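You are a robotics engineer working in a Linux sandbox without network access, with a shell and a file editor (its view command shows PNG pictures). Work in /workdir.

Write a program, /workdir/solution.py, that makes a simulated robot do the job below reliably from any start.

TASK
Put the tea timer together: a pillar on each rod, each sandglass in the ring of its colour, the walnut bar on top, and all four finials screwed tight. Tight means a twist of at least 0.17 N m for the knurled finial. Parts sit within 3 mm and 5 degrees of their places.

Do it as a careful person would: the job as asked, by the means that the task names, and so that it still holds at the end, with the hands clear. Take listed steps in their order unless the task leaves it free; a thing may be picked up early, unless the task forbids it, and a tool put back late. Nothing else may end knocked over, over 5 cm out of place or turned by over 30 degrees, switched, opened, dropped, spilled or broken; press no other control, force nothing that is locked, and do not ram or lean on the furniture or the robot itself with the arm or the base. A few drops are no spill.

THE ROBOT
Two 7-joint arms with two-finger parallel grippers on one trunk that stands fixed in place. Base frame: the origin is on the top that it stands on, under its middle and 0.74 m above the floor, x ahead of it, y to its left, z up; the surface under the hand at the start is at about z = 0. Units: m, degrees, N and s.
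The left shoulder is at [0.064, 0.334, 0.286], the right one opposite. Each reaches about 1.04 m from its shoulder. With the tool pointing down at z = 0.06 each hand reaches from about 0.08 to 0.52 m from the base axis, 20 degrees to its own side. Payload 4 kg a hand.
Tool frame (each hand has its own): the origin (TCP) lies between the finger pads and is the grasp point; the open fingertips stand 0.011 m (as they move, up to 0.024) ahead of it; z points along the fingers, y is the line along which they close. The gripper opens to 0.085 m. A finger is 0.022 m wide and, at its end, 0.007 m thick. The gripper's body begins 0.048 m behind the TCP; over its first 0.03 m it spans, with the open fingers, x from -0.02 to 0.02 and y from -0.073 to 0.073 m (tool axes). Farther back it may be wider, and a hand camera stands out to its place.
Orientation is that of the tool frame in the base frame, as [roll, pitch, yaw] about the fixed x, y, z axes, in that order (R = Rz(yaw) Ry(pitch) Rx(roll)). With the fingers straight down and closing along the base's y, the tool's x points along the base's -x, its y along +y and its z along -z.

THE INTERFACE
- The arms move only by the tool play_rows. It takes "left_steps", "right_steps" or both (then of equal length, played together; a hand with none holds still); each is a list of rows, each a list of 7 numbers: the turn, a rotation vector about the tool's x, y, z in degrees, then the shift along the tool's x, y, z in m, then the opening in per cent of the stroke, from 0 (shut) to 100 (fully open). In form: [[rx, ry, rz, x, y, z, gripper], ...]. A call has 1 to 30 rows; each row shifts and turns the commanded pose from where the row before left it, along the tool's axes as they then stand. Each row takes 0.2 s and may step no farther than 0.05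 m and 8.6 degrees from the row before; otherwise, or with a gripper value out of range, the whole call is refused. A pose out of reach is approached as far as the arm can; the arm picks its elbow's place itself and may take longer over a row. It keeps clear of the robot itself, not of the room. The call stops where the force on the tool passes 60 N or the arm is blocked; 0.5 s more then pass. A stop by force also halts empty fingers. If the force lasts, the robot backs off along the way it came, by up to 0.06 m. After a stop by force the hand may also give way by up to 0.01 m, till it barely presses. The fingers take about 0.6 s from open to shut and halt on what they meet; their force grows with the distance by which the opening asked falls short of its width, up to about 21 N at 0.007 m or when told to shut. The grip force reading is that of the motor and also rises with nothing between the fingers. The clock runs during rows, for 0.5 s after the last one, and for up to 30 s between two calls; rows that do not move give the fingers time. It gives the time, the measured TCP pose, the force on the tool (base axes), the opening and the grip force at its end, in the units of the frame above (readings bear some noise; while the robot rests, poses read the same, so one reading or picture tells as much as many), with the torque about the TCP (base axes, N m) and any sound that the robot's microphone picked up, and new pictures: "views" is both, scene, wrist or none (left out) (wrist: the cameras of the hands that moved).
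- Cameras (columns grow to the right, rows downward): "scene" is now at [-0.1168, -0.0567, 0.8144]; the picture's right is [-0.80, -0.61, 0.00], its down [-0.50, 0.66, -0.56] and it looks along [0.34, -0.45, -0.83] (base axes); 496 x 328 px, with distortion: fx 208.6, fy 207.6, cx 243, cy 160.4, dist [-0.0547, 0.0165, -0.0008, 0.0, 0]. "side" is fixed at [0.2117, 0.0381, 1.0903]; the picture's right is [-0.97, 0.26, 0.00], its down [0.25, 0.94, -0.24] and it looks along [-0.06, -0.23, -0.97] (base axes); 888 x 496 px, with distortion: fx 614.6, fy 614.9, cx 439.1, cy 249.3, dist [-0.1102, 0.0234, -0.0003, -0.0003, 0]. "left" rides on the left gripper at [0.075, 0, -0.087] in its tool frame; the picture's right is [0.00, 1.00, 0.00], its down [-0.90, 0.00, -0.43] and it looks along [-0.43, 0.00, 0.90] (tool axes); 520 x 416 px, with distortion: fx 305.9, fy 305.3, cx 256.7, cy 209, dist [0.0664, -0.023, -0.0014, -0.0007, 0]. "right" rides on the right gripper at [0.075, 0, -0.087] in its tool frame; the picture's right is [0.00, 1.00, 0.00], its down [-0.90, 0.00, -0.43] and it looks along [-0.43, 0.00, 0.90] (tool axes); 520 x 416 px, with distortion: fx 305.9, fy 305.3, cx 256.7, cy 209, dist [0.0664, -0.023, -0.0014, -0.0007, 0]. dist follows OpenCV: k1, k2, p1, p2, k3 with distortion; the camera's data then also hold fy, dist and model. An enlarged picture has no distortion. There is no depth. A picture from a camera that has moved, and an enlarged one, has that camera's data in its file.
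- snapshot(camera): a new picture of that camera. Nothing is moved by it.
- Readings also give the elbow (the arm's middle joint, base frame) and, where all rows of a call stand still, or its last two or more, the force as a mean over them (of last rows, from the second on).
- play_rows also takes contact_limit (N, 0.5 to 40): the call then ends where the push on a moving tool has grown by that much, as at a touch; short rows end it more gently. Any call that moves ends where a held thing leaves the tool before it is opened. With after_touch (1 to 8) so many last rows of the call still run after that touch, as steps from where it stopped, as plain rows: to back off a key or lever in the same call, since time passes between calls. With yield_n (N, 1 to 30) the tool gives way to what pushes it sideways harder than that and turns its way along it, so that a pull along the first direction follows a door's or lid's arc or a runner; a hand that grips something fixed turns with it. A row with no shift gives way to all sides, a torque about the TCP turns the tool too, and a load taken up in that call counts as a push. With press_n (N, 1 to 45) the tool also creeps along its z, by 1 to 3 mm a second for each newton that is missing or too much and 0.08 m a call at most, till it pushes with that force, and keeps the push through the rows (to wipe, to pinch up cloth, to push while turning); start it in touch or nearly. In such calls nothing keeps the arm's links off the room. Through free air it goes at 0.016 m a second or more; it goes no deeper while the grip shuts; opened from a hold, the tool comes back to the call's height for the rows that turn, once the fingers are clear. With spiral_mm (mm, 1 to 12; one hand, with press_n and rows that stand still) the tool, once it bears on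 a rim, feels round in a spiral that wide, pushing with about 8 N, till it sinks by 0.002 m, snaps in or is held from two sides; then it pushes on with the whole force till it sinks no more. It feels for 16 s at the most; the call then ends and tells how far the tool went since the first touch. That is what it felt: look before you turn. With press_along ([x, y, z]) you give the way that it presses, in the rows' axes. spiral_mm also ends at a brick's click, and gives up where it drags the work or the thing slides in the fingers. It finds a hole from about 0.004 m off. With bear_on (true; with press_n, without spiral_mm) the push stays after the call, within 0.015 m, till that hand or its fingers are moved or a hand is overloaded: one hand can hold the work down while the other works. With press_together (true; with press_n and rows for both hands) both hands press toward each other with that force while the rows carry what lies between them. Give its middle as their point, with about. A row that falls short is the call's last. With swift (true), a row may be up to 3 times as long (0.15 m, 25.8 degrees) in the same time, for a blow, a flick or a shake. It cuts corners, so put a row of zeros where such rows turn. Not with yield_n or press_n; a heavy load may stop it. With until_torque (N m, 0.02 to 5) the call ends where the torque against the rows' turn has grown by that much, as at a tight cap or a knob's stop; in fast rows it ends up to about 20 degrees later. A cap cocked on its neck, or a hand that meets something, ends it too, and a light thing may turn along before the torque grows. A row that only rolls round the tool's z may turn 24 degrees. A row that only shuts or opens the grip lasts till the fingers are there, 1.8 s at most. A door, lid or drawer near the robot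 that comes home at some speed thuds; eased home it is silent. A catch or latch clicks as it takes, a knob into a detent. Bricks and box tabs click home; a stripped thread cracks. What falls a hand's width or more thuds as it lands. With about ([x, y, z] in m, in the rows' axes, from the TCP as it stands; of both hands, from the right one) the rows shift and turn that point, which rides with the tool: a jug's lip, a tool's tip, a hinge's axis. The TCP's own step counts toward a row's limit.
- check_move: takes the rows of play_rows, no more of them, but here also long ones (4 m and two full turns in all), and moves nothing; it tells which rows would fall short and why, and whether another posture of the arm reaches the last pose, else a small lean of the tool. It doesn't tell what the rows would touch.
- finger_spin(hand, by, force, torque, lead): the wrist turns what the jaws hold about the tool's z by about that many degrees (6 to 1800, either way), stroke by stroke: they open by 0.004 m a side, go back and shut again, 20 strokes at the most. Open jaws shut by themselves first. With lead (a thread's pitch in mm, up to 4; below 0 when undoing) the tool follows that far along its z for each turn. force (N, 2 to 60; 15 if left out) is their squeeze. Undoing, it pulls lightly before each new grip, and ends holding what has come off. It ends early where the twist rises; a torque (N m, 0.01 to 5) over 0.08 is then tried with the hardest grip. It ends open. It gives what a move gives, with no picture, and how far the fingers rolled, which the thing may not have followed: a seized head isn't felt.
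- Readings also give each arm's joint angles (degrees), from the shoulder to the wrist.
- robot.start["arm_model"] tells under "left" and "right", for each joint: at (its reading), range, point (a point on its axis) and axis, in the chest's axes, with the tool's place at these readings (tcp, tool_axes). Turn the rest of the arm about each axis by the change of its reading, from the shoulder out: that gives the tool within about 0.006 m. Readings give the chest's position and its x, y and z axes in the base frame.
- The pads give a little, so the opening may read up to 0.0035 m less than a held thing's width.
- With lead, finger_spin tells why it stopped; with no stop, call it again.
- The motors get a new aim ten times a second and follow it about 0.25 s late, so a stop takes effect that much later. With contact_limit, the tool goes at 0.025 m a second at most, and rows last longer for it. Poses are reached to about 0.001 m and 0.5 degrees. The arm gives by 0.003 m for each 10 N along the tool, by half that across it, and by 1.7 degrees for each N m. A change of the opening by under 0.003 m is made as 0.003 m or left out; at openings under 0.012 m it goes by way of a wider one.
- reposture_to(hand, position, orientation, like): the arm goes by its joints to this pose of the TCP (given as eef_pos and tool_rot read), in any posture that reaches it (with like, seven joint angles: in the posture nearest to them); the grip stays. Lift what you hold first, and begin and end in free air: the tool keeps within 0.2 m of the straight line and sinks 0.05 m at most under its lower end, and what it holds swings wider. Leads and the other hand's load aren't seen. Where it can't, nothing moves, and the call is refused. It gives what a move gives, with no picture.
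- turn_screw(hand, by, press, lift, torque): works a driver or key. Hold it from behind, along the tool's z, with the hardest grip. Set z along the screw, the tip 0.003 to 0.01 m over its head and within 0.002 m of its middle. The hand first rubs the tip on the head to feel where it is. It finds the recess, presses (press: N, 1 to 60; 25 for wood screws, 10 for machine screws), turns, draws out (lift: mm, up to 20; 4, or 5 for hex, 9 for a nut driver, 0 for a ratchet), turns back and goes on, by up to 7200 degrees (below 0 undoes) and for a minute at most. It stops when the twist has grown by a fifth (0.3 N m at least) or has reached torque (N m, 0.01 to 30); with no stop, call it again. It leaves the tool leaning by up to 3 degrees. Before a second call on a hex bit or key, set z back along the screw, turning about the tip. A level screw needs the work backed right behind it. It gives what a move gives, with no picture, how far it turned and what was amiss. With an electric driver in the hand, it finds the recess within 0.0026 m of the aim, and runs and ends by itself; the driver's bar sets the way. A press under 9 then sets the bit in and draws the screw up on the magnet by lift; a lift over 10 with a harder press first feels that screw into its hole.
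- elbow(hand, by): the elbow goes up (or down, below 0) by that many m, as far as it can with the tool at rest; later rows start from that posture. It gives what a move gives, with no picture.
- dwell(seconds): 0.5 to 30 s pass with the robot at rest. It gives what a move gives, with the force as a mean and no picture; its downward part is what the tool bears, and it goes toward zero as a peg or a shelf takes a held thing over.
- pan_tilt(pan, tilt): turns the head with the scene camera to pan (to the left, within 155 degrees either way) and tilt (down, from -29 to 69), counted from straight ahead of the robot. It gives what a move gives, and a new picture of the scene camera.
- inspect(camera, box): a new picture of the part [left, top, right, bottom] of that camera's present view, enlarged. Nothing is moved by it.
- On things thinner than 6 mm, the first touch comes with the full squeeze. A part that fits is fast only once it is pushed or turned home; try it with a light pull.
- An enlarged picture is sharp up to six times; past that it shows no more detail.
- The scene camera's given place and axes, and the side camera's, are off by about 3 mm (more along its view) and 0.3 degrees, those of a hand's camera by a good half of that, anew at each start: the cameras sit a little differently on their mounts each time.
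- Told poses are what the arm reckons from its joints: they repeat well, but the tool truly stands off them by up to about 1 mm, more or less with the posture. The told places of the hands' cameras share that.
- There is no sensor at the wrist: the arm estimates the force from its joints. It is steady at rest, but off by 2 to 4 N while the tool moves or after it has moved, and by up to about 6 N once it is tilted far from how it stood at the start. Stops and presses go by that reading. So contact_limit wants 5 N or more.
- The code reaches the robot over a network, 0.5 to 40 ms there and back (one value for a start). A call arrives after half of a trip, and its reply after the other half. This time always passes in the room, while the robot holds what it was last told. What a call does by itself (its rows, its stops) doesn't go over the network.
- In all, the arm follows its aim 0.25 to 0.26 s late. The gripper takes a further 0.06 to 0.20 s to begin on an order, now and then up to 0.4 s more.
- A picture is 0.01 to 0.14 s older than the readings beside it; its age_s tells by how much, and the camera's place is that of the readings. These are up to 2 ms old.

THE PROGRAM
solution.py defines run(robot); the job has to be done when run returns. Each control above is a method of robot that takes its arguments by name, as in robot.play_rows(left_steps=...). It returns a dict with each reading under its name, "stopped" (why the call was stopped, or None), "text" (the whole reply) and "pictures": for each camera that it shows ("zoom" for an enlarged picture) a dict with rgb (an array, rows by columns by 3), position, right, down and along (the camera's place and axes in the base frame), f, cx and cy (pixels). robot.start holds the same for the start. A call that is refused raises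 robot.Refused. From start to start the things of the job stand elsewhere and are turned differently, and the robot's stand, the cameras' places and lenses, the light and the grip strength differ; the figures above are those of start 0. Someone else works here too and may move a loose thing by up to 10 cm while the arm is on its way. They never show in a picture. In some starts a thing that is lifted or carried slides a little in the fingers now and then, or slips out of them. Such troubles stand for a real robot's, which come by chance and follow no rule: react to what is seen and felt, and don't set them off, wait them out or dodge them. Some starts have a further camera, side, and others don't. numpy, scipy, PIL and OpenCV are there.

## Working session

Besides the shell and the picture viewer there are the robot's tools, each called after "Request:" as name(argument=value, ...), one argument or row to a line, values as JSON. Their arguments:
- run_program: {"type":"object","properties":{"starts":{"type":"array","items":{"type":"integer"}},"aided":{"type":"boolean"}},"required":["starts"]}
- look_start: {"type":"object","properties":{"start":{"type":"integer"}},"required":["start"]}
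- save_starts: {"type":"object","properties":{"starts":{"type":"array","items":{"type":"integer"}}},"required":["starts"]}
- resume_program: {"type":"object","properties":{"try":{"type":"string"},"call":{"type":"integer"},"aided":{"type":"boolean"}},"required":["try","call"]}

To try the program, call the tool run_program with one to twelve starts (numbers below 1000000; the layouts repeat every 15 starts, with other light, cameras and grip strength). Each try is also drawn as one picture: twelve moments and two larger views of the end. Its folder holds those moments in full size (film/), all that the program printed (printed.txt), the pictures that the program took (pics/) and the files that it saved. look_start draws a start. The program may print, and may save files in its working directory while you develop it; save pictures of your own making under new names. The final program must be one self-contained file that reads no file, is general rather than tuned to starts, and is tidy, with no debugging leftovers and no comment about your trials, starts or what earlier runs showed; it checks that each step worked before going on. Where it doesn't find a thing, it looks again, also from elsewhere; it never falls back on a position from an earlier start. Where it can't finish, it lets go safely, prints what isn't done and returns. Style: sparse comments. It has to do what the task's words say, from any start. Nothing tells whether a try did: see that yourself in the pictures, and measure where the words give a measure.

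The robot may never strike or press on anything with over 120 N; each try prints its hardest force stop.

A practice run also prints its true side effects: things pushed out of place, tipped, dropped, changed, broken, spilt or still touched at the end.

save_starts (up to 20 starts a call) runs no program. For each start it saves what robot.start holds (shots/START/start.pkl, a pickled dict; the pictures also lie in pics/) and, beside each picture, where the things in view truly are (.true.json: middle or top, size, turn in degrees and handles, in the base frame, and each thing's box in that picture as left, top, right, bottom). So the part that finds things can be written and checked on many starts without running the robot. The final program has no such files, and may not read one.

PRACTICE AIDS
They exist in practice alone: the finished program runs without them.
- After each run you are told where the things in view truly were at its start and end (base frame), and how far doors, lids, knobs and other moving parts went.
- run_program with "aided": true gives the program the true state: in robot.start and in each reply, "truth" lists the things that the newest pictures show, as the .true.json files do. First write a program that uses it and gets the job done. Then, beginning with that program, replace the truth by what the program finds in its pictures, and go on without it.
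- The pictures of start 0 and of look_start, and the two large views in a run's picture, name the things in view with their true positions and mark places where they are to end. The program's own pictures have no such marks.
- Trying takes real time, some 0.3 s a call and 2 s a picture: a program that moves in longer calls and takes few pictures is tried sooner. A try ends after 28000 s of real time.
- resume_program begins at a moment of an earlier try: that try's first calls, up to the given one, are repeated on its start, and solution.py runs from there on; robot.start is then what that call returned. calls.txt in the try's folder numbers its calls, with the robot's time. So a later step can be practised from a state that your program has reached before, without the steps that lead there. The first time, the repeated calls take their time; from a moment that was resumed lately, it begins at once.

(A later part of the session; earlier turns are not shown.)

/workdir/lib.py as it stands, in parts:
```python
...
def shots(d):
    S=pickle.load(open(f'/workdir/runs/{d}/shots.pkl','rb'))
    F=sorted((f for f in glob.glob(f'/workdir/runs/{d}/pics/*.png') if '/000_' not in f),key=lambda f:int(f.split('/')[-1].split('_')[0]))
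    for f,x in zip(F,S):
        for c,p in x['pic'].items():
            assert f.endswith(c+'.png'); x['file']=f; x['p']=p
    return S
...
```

```bash
cd /workdir && sed -n 1660,2094p solution.py
```

```text
        """Tracks the known things, adds missing ones and maps the ground."""
        self.review(view)
        self.ground.vote(view)
        for (kind, colour), count in WANTED.items():
            lacking = count - len(self.known(kind, colour))
            for thing in islice(self.finds(view, kind, colour, CELLS.mean((0, 1)), 0.8), lacking):
                self.space.things.append(thing)
                if kind == "bar" and thing.at[2] > BAR_REST / 2 and not self.known("rest"):
                    self.space.things.append(Thing("rest", shifted(thing.pose, -thing.at[2] * UP)))
        self.ground.add(view)
        self.update_space()

    def update_space(self):
        around = [(*thing.middle, 0.13 if thing.upright else min(self.ground.depth(thing), 0.2))
                  for thing in self.space.things]
        self.space.fence(np.reshape(around, (-1, 4)), self.ground.edges())
        self.space.clutter = KDTree(self.ground.clutter())

    def search(self):
        """Looks with every camera, then from elsewhere for as long as something is missing."""
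        self.ground.reset()
        self.unsure, mishap, visited = set(self.space.things), self.drive.mishap, []
        if "side" in self.gains:
            self.take_in(self.snapshot("side"))
        self.take_in(self.panorama())
        for arm in self.space.arms:
            self.take_in(self.snapshot(arm.name))
        for pan in (-60, 0, 60):
            if not self.known("base"):
                self.drive.call("pan_tilt", pan=pan, tilt=60)
                self.take_in(self.panorama())
        near = np.mean([thing.at for thing in self.space.things] or [CELLS.mean((0, 1))], 0)
        if mishap is not None:
            near = mishap
            self.leads += [(0.42, near)] + [(0.33, thing.at) for thing in self.space.things if thing.kind not in WIDTH]
        for attempt in range(14):
            if not self.missing():
                break
            leads = [(score - 0.7 * np.linalg.norm(spot - near), spot) for score, spot in self.leads
                     if all(np.linalg.norm(spot - other) > 0.06 for other in visited)]
            leads = [lead for lead in leads if lead[0] > 0.15 - 0.05 * attempt]
            spot = max(leads, key=lambda lead: lead[0])[1] if leads else self.ground.riddle(near)
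            visited += [spot] * bool(leads)
            self.rummage(spot, 4 if leads or attempt > 7 else 1)
        self.leads, self.drive.mishap = [], mishap if self.missing() else None

    def rummage(self, spot, looks):
        """Looks at a spot from several sides for missing things, however they lie."""
        views = []
        while self.missing() and len(views) < looks:
            view = self.look_at(spot, [view.eye for view in views])
            if view:
                views.append(view)
                self.take_in(view)
            if len(views) > 2 if view else len(views) == 2:
                mark = FALLEN_MARK + 0.12 * bool(view and len(views) < looks)
                for kind, colour in self.missing():
                    if kind in WIDTH:
                        self.piece_together(views, kind, colour, spot, mark + 0.1 * (kind == "bar"))
            if not view:
                return

    def piece_together(self, views, kind, colour, spot, mark):
        """Adds a part if the views agree on it, and it rests on something and is not a known one."""
        solids = self.space.solids()
        found = unearth(views, Thing(kind, frame(), colour), spot, solids)
        for seed in self.socketed(kind) + self.seated(kind, colour):
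            if np.hypot(*(seed.at - spot)[:2]) < 0.16:
                likely = fit_all(views, seed, shifted(seed.pose, seed.middle - seed.at), solids)
                found.append(replace(likely, score=likely.score + 0.1))
        found = [settled(thing, solids) for thing in found if thing.score > mark and thing.seen > 0.3]
        for thing in sorted(filter(None, found), key=lambda thing: -thing.score):
            # A sure find may lie past the table's known outline, or where another kind of part was.
            surplus = thing.score - FALLEN_MARK
            kinds = [kind] if surplus > 0.1 else WIDTH
            rivals = [solid for other in self.space.things if other.kind in kinds for solid in solids_of(other)]
            if self.ground.depth(thing) > -0.1 * surplus and Space.thing_gap(balls_of(thing), rivals) > -0.004:
                self.space.things.append(thing)
                self.update_space()
                return

    def calibrate(self, arm, base):
        """Finds how a hand's camera truly sits, from views of the base with the wrist rolled three ways."""
        square = grid((-0.06, -0.06), (0.07, 0.07), 0.03).reshape(-1, 3)
        points = np.concatenate([square + z * UP for z in (0.21, 0.25)])
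        poses = self.space.rolls(arm, base.at + points, np.radians(np.linspace(-100, 100, 9)))
        costs = self.space.pose_cost(arm, poses, STROKE, self.space.solids())
        costs += 12 * np.linalg.norm(points - 0.2 * UP, axis=1)
        if not np.isfinite(costs.min()):
            return
        poses, views = poses[costs.argmin()], []
        self.drive.travel(arm, poses)
        for leg in (poses[:1], poses[1:5], poses[5:]):
            self.drive.follow(arm, leg)
            views.append(self.snapshot(arm.name))
            self.take_in(views[-1])

        def placed(view, step):
            return replace(base, pose=view.pose @ inverse(view.pose @ nudge(step[6:])) @ base.pose @ nudge(step))

        spread = [0.005, 0.005, 0, 0, 0, 0.02] + [0.002] * 3 + [0.004] * 3
        step = adjust(views, placed, self.space.solids([base]), spread, 0.007)
        self.corrections[arm.name] = self.corrections[arm.name] @ nudge(step[6:])
        self.move(base, base.pose @ nudge(step))

    def gauge(self, arm):
        """Measures how the held thing has tilted or slid in the fingers; tells whether it is seen there."""
        thing, tool = self.drive.held[arm][0], self.drive.tool(arm)
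        balls = np.concatenate([balls_of(thing) + [0, 0, -drop, 0.008] for drop in (0, SLIDE[thing.kind])])
        view = self.close_up(arm, moved_balls(inverse(tool), balls))
        found = in_fingers(view, thing, tool, self.space.solids([thing]))
        is_held = found.seen > 0.2 and found.score > HELD_MARK[thing.kind]
        if is_held:
            self.drive.held[arm], thing.pose = (thing, inverse(tool) @ found.pose), found.pose
        return is_held


# ---------------------------------------------------------------- the job

@dataclass(eq=False)
class Slot:
    """A part's place on the base, and how far above it the part first meets its rod or ring."""
    kind: str
    colour: str
    seat: tuple
    mouth: float
    thing: Thing | None = None
    done: bool = False

    @property
    def name(self):
        return Thing(self.kind, None, self.colour).name


def tool_for(kind, pose, grasp, near):
    """Of the tool poses that go with a thing's pose and a grasp, the nearest to the given one."""
    tools = Space.spins(kind, pose) @ inverse(grasp)
    return tools[np.abs(tools - near).sum((1, 2)).argmin()]


class Job:
    def __init__(self, robot):
        self.space = Space([Arm(name, robot.start) for name in ("left", "right")], robot.start)
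        self.drive = Driver(robot, self.space)
        self.base, self.shoved_from = None, []
        self.slots = [Slot("pillar", "", (x, 0, SLAB[2]), ROD_TIP - SLAB[2]) for x in RODS]
        self.slots += [Slot("glass", hue, (x, 0, SLAB[2] - SEAT_DEPTH), SEAT_DEPTH) for hue, x in RINGS.items()]
        self.slots += [Slot("bar", "", (0, 0, BAR_SEAT), ROD_TIP - BAR_SEAT)]
        self.slots += [Slot("finial", "", (x, 0, THREAD_START), ROD_TIP - THREAD_START) for x in RODS]
        self.eyes = Eyes(self.drive, self.slots)

    def assemble(self):
        self.eyes.search()
        if not self.eyes.known("base"):
            raise Trouble("the base was not found")
        self.base = self.eyes.known("base")[0]
        for arm in self.space.arms:
            with suppress(Blocked):
                self.eyes.calibrate(arm, self.base)
        trouble, setbacks = None, 0
        for _ in range(90):
            try:
                if trouble:
                    self.recover(trouble)
                    trouble = None
                if not self.advance():
                    return
            except Trouble as error:
                trouble, setbacks = error, setbacks + 1
                if setbacks > 20:
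                    raise

    def advance(self):
        """Does the next step; tells whether there was one."""
        self.adopt()
        pending = [slot for slot in self.slots if not slot.done]
        slots = [slot for slot in pending if slot.kind == pending[0].kind]
        if not slots:
            return False
        for slot in slots:
            if slot.thing:
                self.screw(slot)
                return True
        if len(self.loose(slots[0].kind)) < len(slots):
            self.eyes.search()
            if self.adopt():
                return True
        if slots[0].kind == "bar":
            self.check_unfixed()
        loose = self.loose(slots[0].kind)
        if not loose:
            raise Trouble(f"no {slots[0].name} was found")
        self.move_one(loose, slots)
        return True

    def move_one(self, loose, slots):
        """Brings one of the parts nearer to its slot, a fallen one first, making room for it if need be."""
        fallen = [thing for thing in loose if not thing.upright][:1]
        first = (fallen or loose)[0]
        choice = self.choose(fallen or loose, slots)
        shove = None if choice else self.best_shove(first)
        if not (choice or shove and shove.frees):
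            choice = self.set_aside(first) or fallen and self.choose(loose, slots)
        if choice:
            thing, plan, slot, spot = choice
            if self.take(thing, plan):
                self.put(plan.arm, slot, spot)
                self.space.refused, self.shoved_from = [], []
        elif shove:
            self.push(first, shove)
        else:
            raise Trouble(f"no way was found to bring a {first.name} to its place", first)

    def loose(self, kind):
        return [thing for thing in self.eyes.known(kind) if thing.support is not self.base]

    def seat(self, slot, thing):
        thing.pose, thing.support = self.goal(slot), self.base
        slot.thing, slot.done = thing, slot.kind != "finial"

    def fills(self, slot, thing):
        x, y, above = thing.at - self.goal(slot)[:3, 3]
        return thing.colour == slot.colour and thing.upright and np.hypot(x, y) < 0.003 and -0.008 < above < SEATED

    def adopt(self):
        """Counts loose parts that are seen in their places as put there; tells whether there were any."""
        pairs = [(slot, thing) for slot in self.slots if not slot.thing for thing in self.loose(slot.kind)
                 if self.fills(slot, thing)]
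        for pair in pairs:
            self.seat(*pair)
        self.base.colour = "" if self.loose("bar") or not self.eyes.known("bar") else "walnut"
        return bool(pairs)

    def goal(self, slot):
        return self.base.pose @ frame(slot.seat)

    def choose(self, loose, slots):
        """The part to move next and the way to do it, with its slot or else a spot to take it from again; or None."""
        plans = {}
        for thing in loose:
            fitting = [slot for slot in slots if slot.colour == thing.colour]
            ways = self.space.transfers(thing, [self.goal(slot) for slot in fitting])
            plans.update({(thing, slot): way for slot, way in zip(fitting, ways)})
        costs = np.array([[getattr(plans.get((thing, slot)), "cost", 50) for slot in slots] for thing in loose])
        pairs = [(loose[i], slots[j]) for i, j in zip(*linear_sum_assignment(costs))]
        options = [(plans[pair].cost, pair[0], plans[pair], pair[1], None) for pair in pairs if plans.get(pair)]
        limit = min([option[0] for option in options], default=np.inf) - 2
        for thing, slot in plans if limit > 2 else []:
            if (thing, slot) in pairs or thing.colour:
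                options += self.relays(thing, self.goal(slot), limit)
        return min(options, key=lambda option: option[0])[1:] if options else None

    def relays(self, thing, goal, limit):
        """The ways to bring a thing to a bare spot from which it can go to the goal, or where it is more upright."""
        spots = self.eyes.ground.clearings(thing, (thing.at + goal[:3, 3]) / 2, 20)
        options = []
        for spot, first in zip(spots, self.space.transfers(thing, spots, limit)):
            if first and first.cost < limit:
                second = self.space.transfers(replace(thing, pose=spot), [goal], limit - first.cost)[0]
                onward = second.cost if second else 12 if spot[2, 2] > thing.pose[2, 2] + 0.3 else 30
                if first.cost + onward < limit and (second or not thing.upright):
                    limit = first.cost + onward
                    options.append((limit + 2, thing, first, None, spot))
        return options

    def set_aside(self, thing):
        """A sandglass that stands close by the thing, with a way to bring it to a spot farther off; or None."""
        gaps = {glass: ball_distance(balls_of(glass), balls_of(thing)) for glass in self.loose("glass")}
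        for glass in sorted(gaps, key=gaps.get):
            if glass is not thing and glass.upright and gaps[glass] < 0.09:
                spots = [spot for spot in self.eyes.ground.clearings(glass, glass.at, 20)
                         if np.linalg.norm(spot[:3, 3] - thing.middle) > 0.18]
                options = [(plan, spot) for plan, spot in zip(self.space.transfers(glass, spots), spots) if plan]
                if options:
                    plan, spot = min(options, key=lambda option: option[0].cost)
                    return glass, plan, None, spot
        return None

    def best_shove(self, thing):
        """A push that lets a hemmed-in part be gripped, or else brings it nearer to the open table; or None."""
        if thing.upright and thing.kind in ("pillar", "glass"):
            return None
        space, ground, pose = self.space, self.eyes.ground, thing.pose
        best, limit, way_out = None, np.inf, ground.way_out(thing)
        for shove in sorted(space.shoves(thing), key=lambda shove: shove.stop.cost):
            thing.pose = shifted(pose, shove.way)
            if shove.stop.cost < limit and ground.depth(thing) > 0.04:
                regrip = space.transfers(thing, [thing.pose], min(20, limit - shove.stop.cost))[0]
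                repeats = sum(np.linalg.norm(thing.middle - middle) < 0.015 for middle in self.shoved_from)
                onward = regrip.cost if regrip else 40 + 700 * way_out(balls_of(thing)[:, :3])
                cost = shove.stop.cost + 80 * repeats + onward
                if cost < limit:
                    best, limit = replace(shove, frees=regrip is not None), cost
        thing.pose = pose
        return best

    def push(self, thing, shove):
        """Pushes a part with the shut fingers, then looks where it went."""
        drive, arm, poses = self.drive, shove.arm, shove.stop.poses
        drive.grip(arm, 0)
        self.approach(arm, shove.stop)
        self.space.refused.append((arm, poses[0]))
        self.shoved_from.append(thing.middle)
        thing.pose = shifted(thing.pose, shove.way)
        drive.lose(thing)
        drive.glide(arm, poses[1:3])
        drive.follow(arm, poses[3:], 0.005, touch=9)
        drive.follow(arm, [shifted(drive.aim[arm], -0.005 * unit(shove.way))])
        self.take_stock()

    def approach(self, arm, stop):
        """Goes to the top of a stop's way; a way that the arm cannot take is not planned again."""
        try:
            self.drive.travel(arm, stop.poses)
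            if not self.drive.can_follow(arm, stop.poses[1:]):
                raise Blocked(f"the {arm.name} arm cannot go down there")
        except Blocked:
            self.space.refused.append((arm, stop.poses[0]))
            raise

    def take(self, thing, plan):
        """Picks the thing up; tells whether it was where the plan had it."""
        drive, eyes, arm, poses = self.drive, self.eyes, plan.arm, plan.pick.poses
        drive.grip(arm, open_gap(thing.kind, thing.pose))
        self.approach(arm, plan.pick)
        view = eyes.snapshot(arm.name)
        eyes.review(view)
        if not eyes.track(view, thing):
            self.space.refused.append((arm, poses[0]))
            self.doubt(thing, view)
            return False
        tool = tool_for(thing.kind, thing.pose, plan.grasp, poses[-1])
        if strayed(tool, poses[-1], 0.004):
            return False
        drive.glide(arm, shifted(poses[1:-1], tool[:3, 3] - poses[-1, :3, 3]))
        is_there = eyes.track(eyes.snapshot(arm.name), thing)
        closer = tool_for(thing.kind, thing.pose, plan.grasp, tool)
        if not is_there or strayed(closer, tool, 0.003):
            if not is_there:
                self.space.refused.append((arm, poses[0]))
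            drive.follow(arm, poses[-2::-1])
            return False
        for _ in range(2):
            if drive.follow(arm, [closer], 0.005, touch=8):
                break
        if np.linalg.norm(drive.miss(arm, closer)) > 0.003:
            self.space.refused.append((arm, poses[0]))
            raise Trouble(f"something was in the way to the {thing.name}", thing)
        drive.settle(arm, closer, 0.0006)
        drive.grip(arm, 0)
        drive.check_width(arm, thing.kind, thing)
        grasp = inverse(drive.tool(arm)) @ closer @ plan.grasp
        grasp[1, 3], thing.support = 0.0, None
        drive.held[arm] = thing, grasp
        if not drive.follow(arm, shifted(poses[-2::-1], closer[:3, 3] - poses[-1, :3, 3])):
            raise Trouble(f"the {thing.name} would not come up")
        if not eyes.gauge(arm):
            raise Trouble(f"the {thing.name} does not sit in the fingers as it should", thing)
        return True

    def doubt(self, thing, view):
        """Looks for a thing from elsewhere; one that is not there is struck off and searched for."""
        other = self.eyes.look_at(thing.middle, [view.eye])
        if not (other and self.eyes.track(other, thing)):
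            self.drive.lose(thing)
            self.eyes.search()

    def sight_base(self, arm):
        """Measures the base from the hand, stepping aside if the load hides it."""
        drive, eyes, here = self.drive, self.eyes, self.drive.aim[arm]
        if drive.held[arm][0].kind != "bar" and eyes.track(eyes.snapshot(arm.name), self.base):
            return
        asides = shifted(here, np.outer([-0.09, 0.09], here[:3, 1]))
        costs = self.space.pose_cost(arm, asides[:, None], drive.gap(arm), self.space.solids([drive.held[arm][0]]))
        for aside in asides[np.argsort(costs)[:np.isfinite(costs).sum()]]:
            drive.travel(arm, np.array([aside, here]))
            is_seen = eyes.track(eyes.snapshot(arm.name), self.base)
            drive.follow(arm, [here])
            if is_seen:
                return
        self.space.refused.append((arm, here))
        raise Trouble("the base is not seen where it was")

    def bring(self, arm, slot, spot):
        """Carries the held thing over its slot or spot; returns the way down and a function for its last pose."""
        drive, thing = self.drive, self.drive.held[arm][0]

        def goal():
            return self.goal(slot) if slot else spot

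        def end():
            tool = tool_for(thing.kind, goal(), drive.held[arm][1], stop.poses[-1])
            return shifted(tool, lift_for(tool, open_gap(thing.kind, goal())) * UP)

        for _ in range(4):
            stop = self.space.place(arm, thing, drive.held[arm][1], goal(), 0.015)
            if np.isfinite(stop.cost):
                with suppress(Blocked):
                    self.approach(arm, stop)
                    if slot:
                        self.sight_base(arm)
                    self.eyes.gauge(arm)
                    if not strayed(end(), stop.poses[-1], 0.006):
                        return stop.poses, end
        raise Trouble(f"the {thing.name} could not be brought over its place")

    def put(self, arm, slot, spot=None):
        """Sets the held thing into its slot, or else down on the spot."""
        drive, thing = self.drive, self.drive.held[arm][0]
        poses, end = self.bring(arm, slot, spot)
        self.insert(arm, end, slot.mouth if slot else 0.0)
        drive.release(arm, open_gap(thing.kind, thing.pose))
        if slot:
            self.seat(slot, thing)
        else:
            thing.pose = spot
        drive.follow(arm, shifted(poses[-2::-1], -drive.miss(arm, poses[-1]) * [1, 1, 0]))
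        view = self.eyes.snapshot(arm.name)
        if slot:
            self.confirm([slot], view)
        elif not self.eyes.track(view, thing):
            self.doubt(thing, view)

    def insert(self, arm, end, mouth):
        """Lowers the held thing until it rests with the tool at end(), measuring anew before each attempt."""
        drive, eyes, thing = self.drive, self.eyes, self.drive.held[arm][0]
        for attempt in range(5):
            over = shifted(end(), (mouth + 0.005) * UP)
            drive.glide(arm, [over])
            if mouth and thing.kind != "bar":
                eyes.track(eyes.snapshot(arm.name), self.base)
            eyes.gauge(arm)
            if strayed(shifted(end(), (mouth + 0.005) * UP), over, 0.006):
                continue
            over = shifted(end(), (mouth + 0.003) * UP)
```

```bash
cd /workdir && cat > /tmp/sheet.py <<'E'
import sys,glob,os,cv2,numpy as np
def sheet(d,lo,hi,out):
    fs=sorted(f for f in glob.glob(f'{d}/pics/*.png') if lo<=int(os.path.basename(f).split('_')[0])<=hi)
    ims=[]
    for f in fs:
        im=cv2.imread(f); s=min(400/im.shape[1],320/im.shape[0]); im=cv2.resize(im,None,fx=s,fy=s,interpolation=cv2.INTER_AREA)
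        c=np.zeros((320,400,3),np.uint8); c[:im.shape[0],:im.shape[1]]=im[:320,:400]
        cv2.putText(c,os.path.basename(f),(4,16),0,0.55,(0,255,255),2); ims.append(c)
    while len(ims)%4: ims.append(np.zeros((320,400,3),np.uint8))
    cv2.imwrite(out,np.vstack([np.hstack(ims[i:i+4]) for i in range(0,len(ims),4)]))
    print(out,len(fs))
sheet('runs/035_start182',30,72,'/tmp/s182.png')
sheet('runs/035_start183',625,675,'/tmp/s183.png')
sheet('runs/035_start187',78,112,'/tmp/s187a.png')
sheet('runs/035_start187',113,152,'/tmp/s187b.png')
E
python3 /tmp/sheet.py; sed -n 35,70p runs/035_start182/calls.txt | tr '\n' ';'; echo; echo; sed -n 635,675p runs/035_start183/calls.txt | tr '\n' ';'; echo; echo; sed -n 80,150p runs/035_start187/calls.txt | tr '\n' ';'
```

```text
/tmp/s182.png 17
/tmp/s183.png 16
/tmp/s187a.png 17
/tmp/s187b.png 19
35 86.0 s check_move;36 86.0 s snapshot;37 91.9 s play_rows;38 93.0 s reposture_to;39 93.0 s check_move;40 93.0 s snapshot;41 98.4 s play_rows;42 98.4 s snapshot;43 100.4 s play_rows;44 101.1 s play_rows;45 102.2 s play_rows;46 104.3 s play_rows;47 104.4 s inspect;48 107.8 s reposture_to;49 108.9 s play_rows;50 108.9 s snapshot;51 115.4 s snapshot;52 115.5 s inspect;53 115.5 s inspect;54 115.5 s inspect;55 115.5 s inspect;56 115.6 s inspect;57 115.6 s inspect;58 115.6 s inspect;59 115.7 s inspect;60 115.7 s inspect;61 122.7 s snapshot;62 125.7 s snapshot;63 130.6 s reposture_to;64 130.6 s snapshot;65 136.2 s reposture_to;66 136.2 s snapshot;67 142.1 s reposture_to;68 142.1 s snapshot;69 150.5 s play_rows;70 152.7 s reposture_to;

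635 1066.3 s play_rows;636 1067.4 s play_rows;637 1069.6 s play_rows;638 1069.7 s inspect;639 1072.3 s reposture_to;640 1074.3 s reposture_to;641 1074.3 s check_move;642 1074.3 s snapshot;643 1074.4 s inspect;644 1076.3 s play_rows;645 1076.3 s snapshot;646 1076.5 s inspect;647 1077.8 s play_rows;648 1078.5 s play_rows;649 1079.2 s play_rows;650 1079.9 s play_rows;651 1081.4 s play_rows;652 1081.4 s inspect;653 1083.1 s play_rows;654 1084.5 s play_rows;655 1084.5 s snapshot;656 1085.3 s play_rows;657 1087.4 s reposture_to;658 1089.4 s reposture_to;659 1096.1 s reposture_to;660 1096.1 s check_move;661 1096.1 s snapshot;662 1098.7 s play_rows;663 1099.5 s play_rows;664 1100.2 s play_rows;665 1101.3 s play_rows;666 1103.8 s play_rows;667 1105.6 s play_rows;668 1107.8 s play_rows;669 1108.5 s play_rows;670 1109.6 s play_rows;671 1111.8 s play_rows;672 1113.5 s play_rows;673 1115.8 s play_rows;674 1116.5 s play_rows;675 1117.6 s play_rows;

80 170.0 s inspect;81 172.0 s play_rows;82 174.9 s play_rows;83 176.0 s play_rows;84 176.1 s snapshot;85 184.2 s snapshot;86 184.2 s inspect;87 184.2 s inspect;88 184.3 s inspect;89 184.3 s inspect;90 184.4 s inspect;91 184.4 s inspect;92 184.5 s inspect;93 184.6 s inspect;94 184.6 s inspect;95 190.8 s snapshot;96 192.2 s snapshot;97 196.8 s reposture_to;98 196.9 s snapshot;99 200.8 s reposture_to;100 203.4 s reposture_to;101 205.9 s reposture_to;102 206.0 s snapshot;103 209.3 s reposture_to;104 213.3 s reposture_to;105 213.4 s snapshot;106 222.0 s play_rows;107 223.6 s reposture_to;108 226.2 s reposture_to;109 226.2 s check_move;110 226.2 s snapshot;111 231.8 s play_rows;112 231.8 s snapshot;113 233.8 s play_rows;114 235.0 s play_rows;115 237.1 s play_rows;116 237.2 s inspect;117 240.6 s reposture_to;118 243.2 s reposture_to;119 244.1 s play_rows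;120 244.2 s snapshot;121 252.0 s snapshot;122 252.1 s inspect;123 252.1 s inspect;124 252.2 s inspect;125 252.2 s inspect;126 252.3 s inspect;127 252.3 s inspect;128 252.4 s inspect;129 252.5 s inspect;130 252.5 s inspect;131 259.1 s snapshot;132 261.4 s snapshot;133 266.1 s reposture_to;134 266.1 s snapshot;135 270.0 s reposture_to;136 270.1 s snapshot;137 278.2 s reposture_to;138 278.2 s snapshot;139 285.4 s play_rows;140 288.6 s reposture_to;141 291.4 s reposture_to;142 293.6 s reposture_to;143 300.4 s reposture_to;144 300.4 s check_move;145 300.5 s snapshot;146 305.9 s play_rows;147 305.9 s snapshot;148 307.9 s play_rows;149 309.1 s play_rows;150 311.2 s play_rows;
```

View /tmp/s182.png

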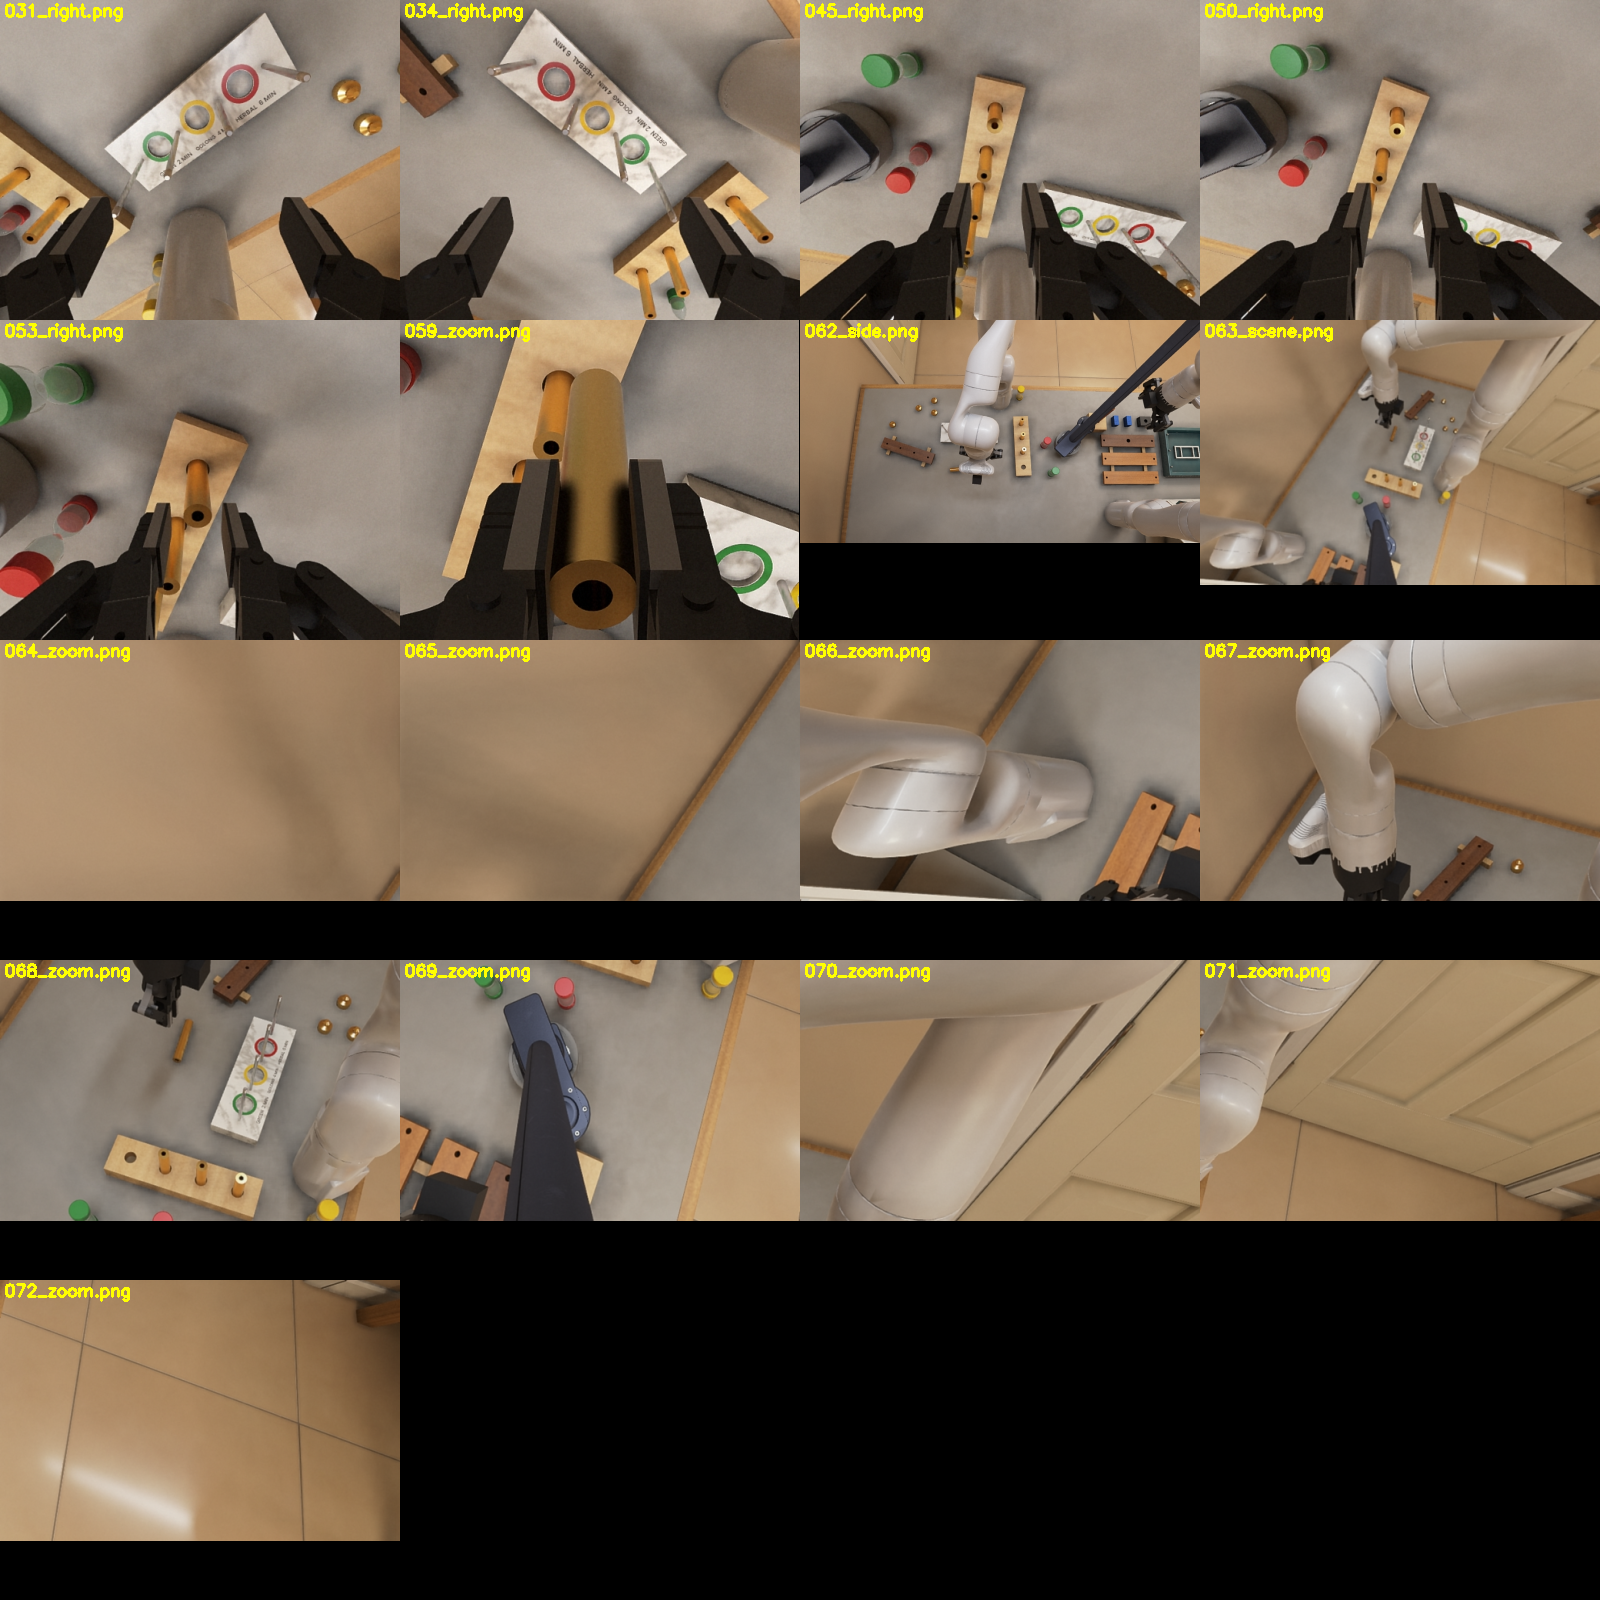

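View /tmp/s183.png

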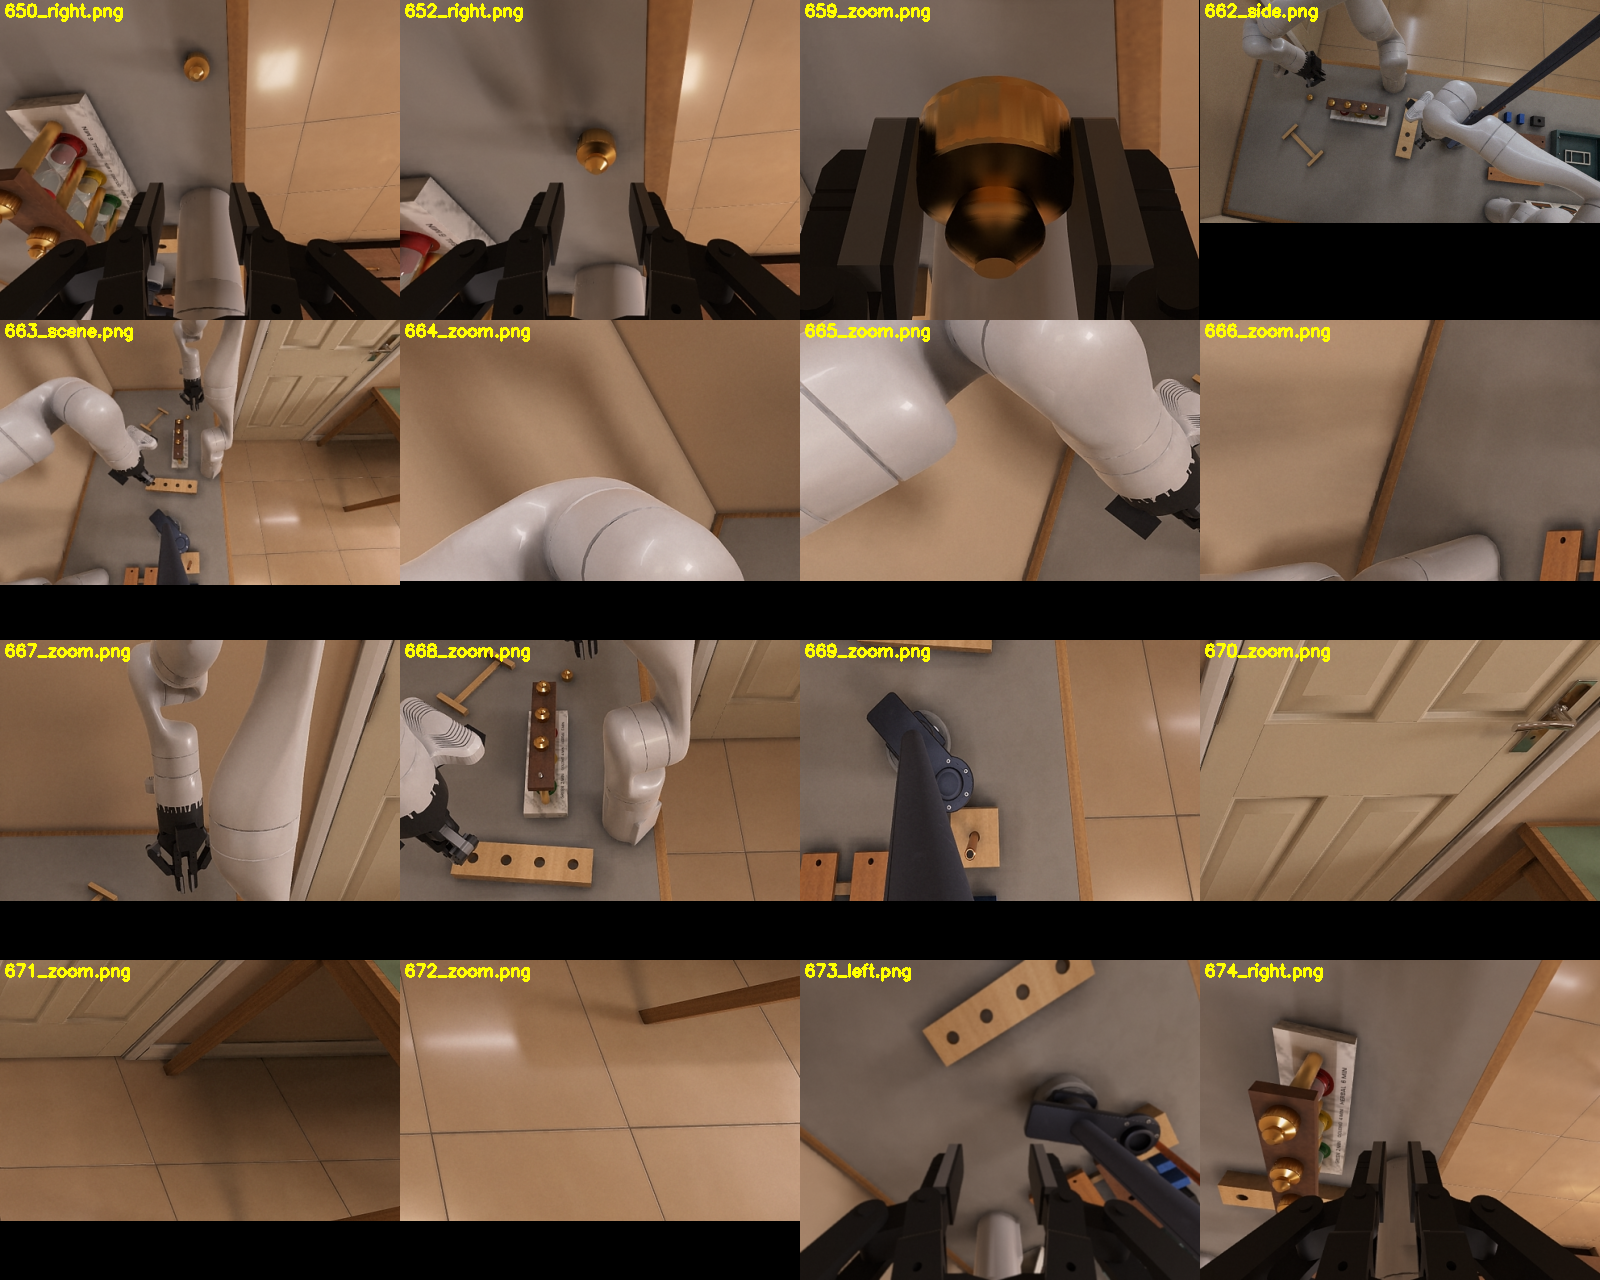

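View /tmp/s187a.png

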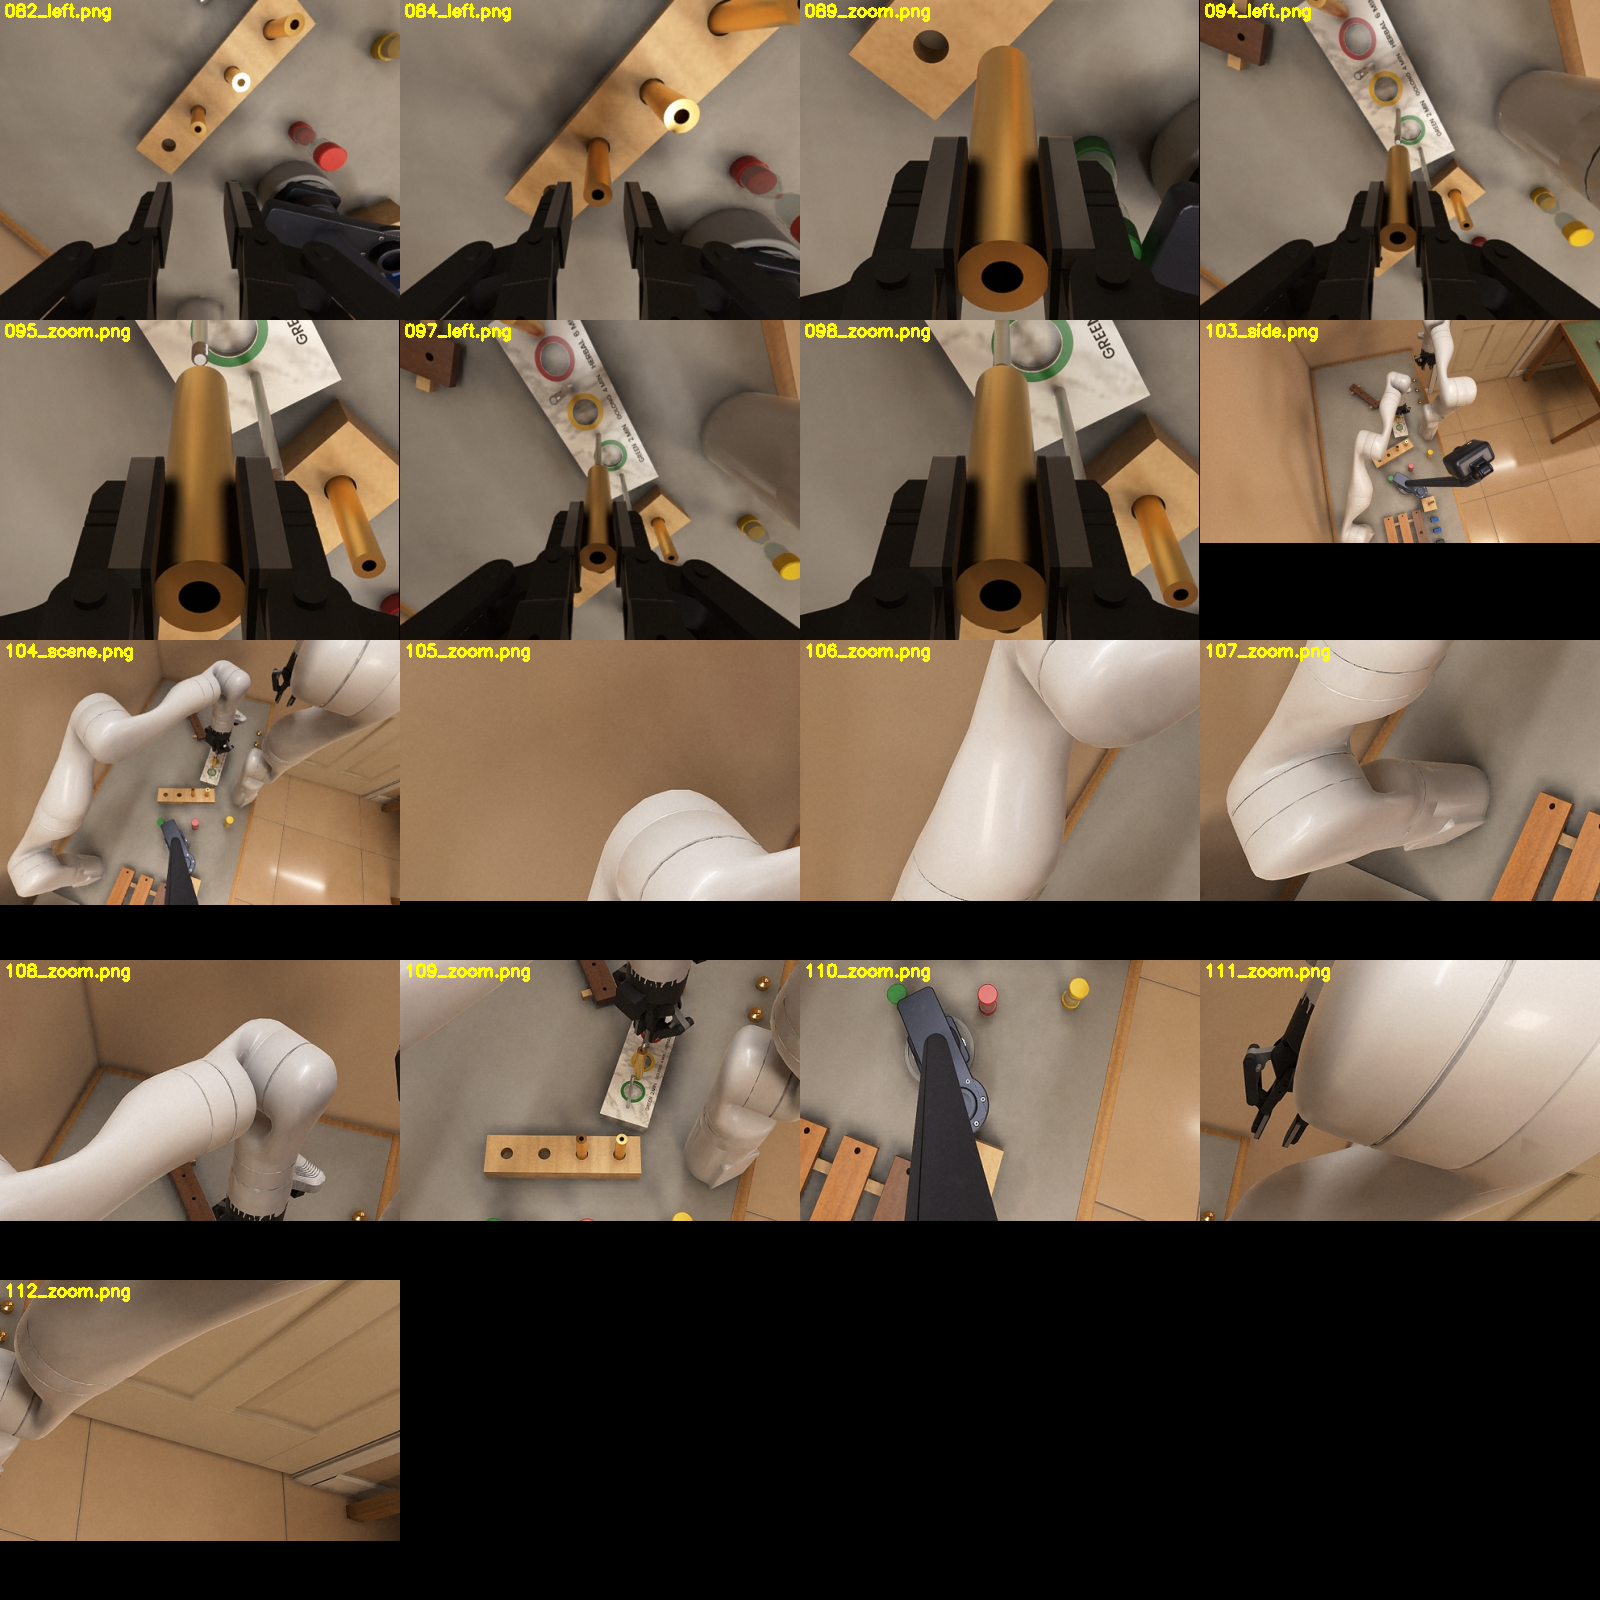

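View /tmp/s187b.png

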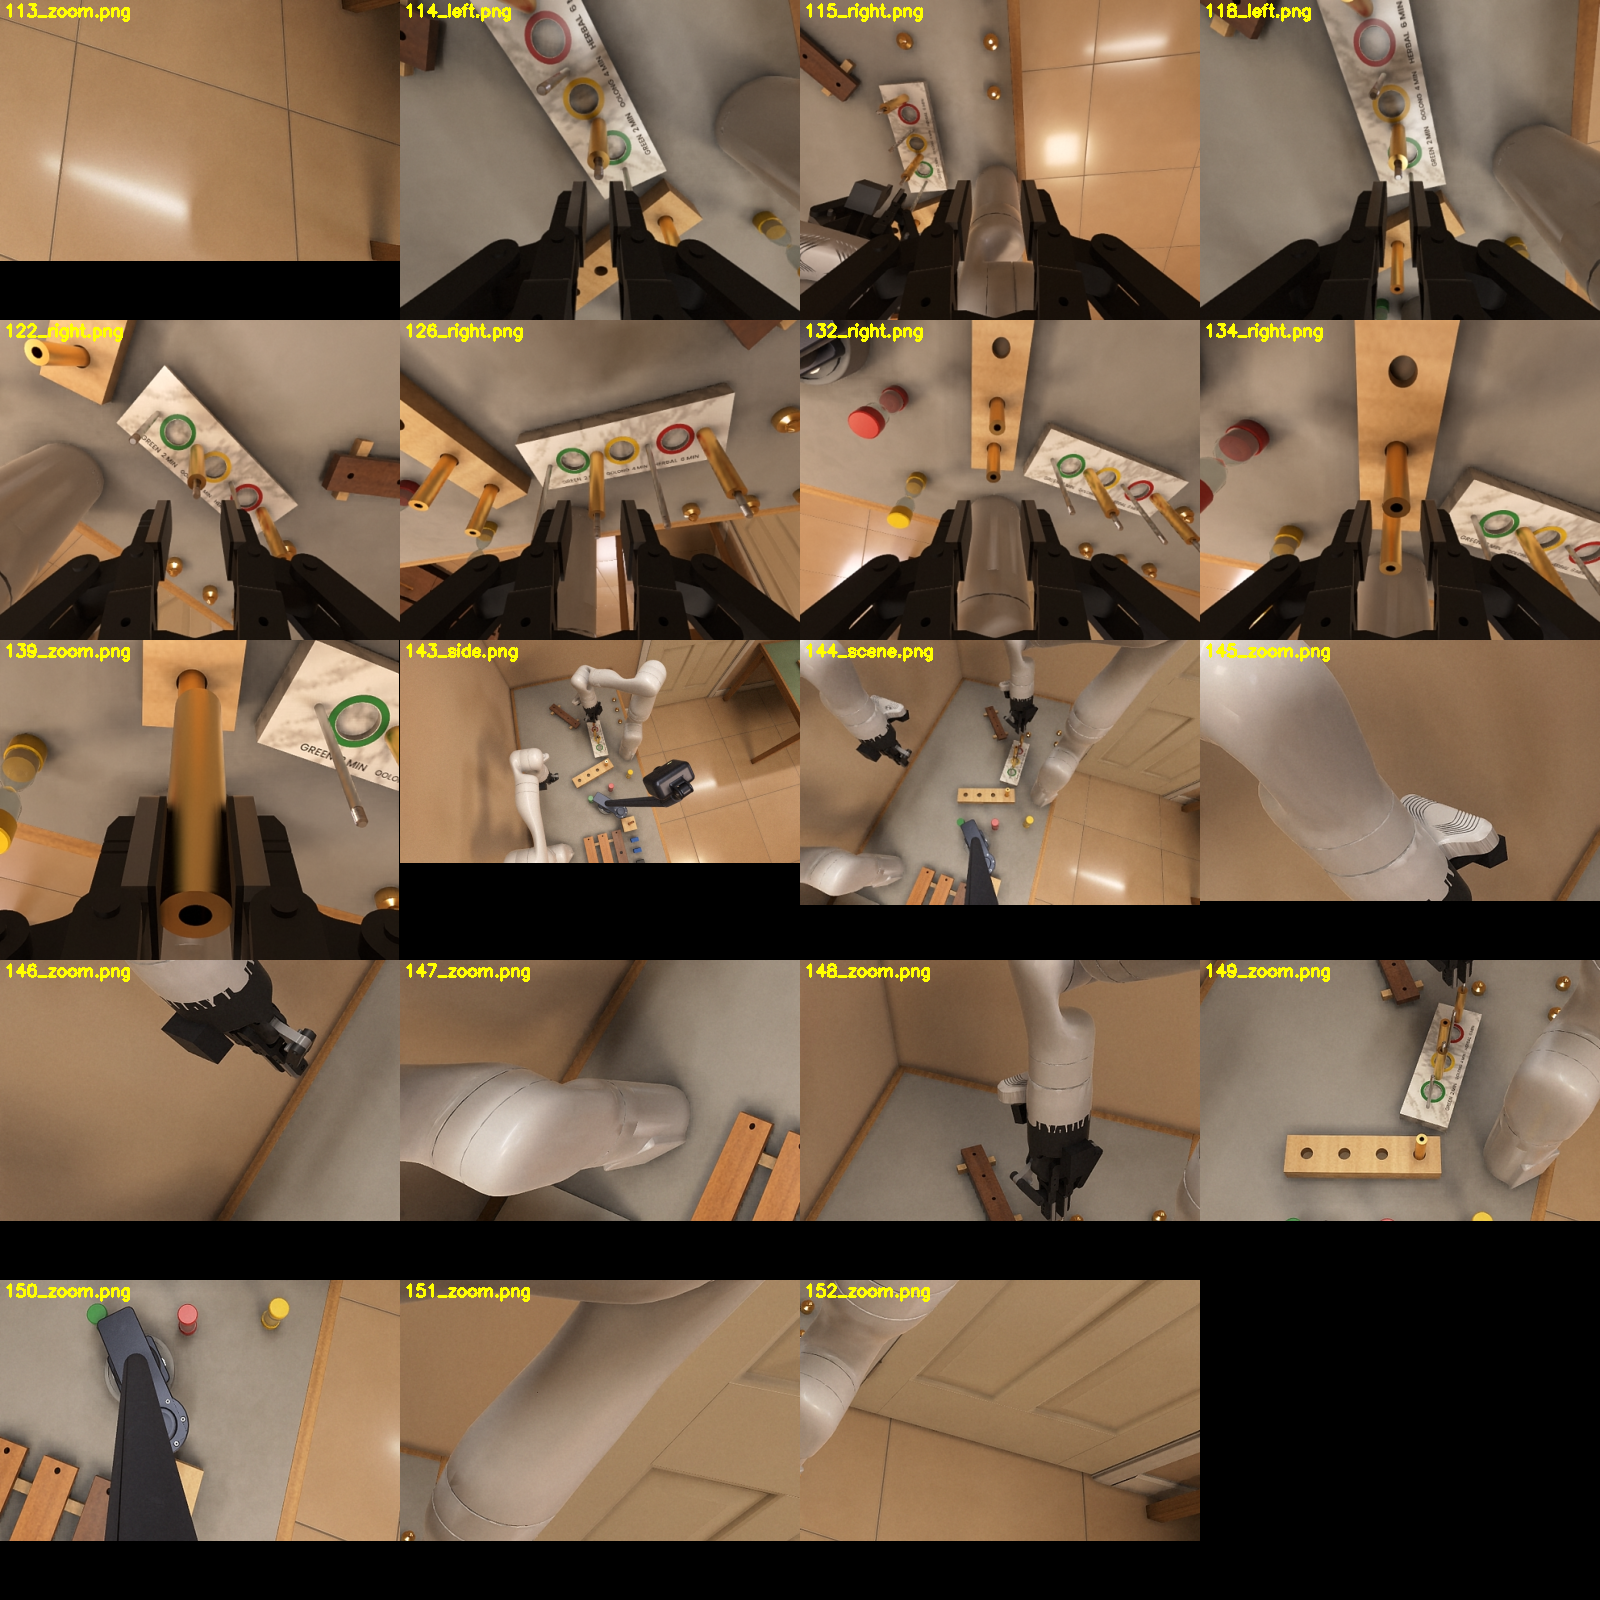

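```bash
cd /workdir && sed -i "/^sheet(/d" /tmp/sheet.py && echo "sheet('runs/035_start187',154,200,'/tmp/s187c.png')" >> /tmp/sheet.py && python3 /tmp/sheet.py && cmp solution.py runs/035_start187/solution.py && echo "solution.py is the one that ran"
```

```text
/tmp/s187c.png 14
solution.py is the one that ran
```

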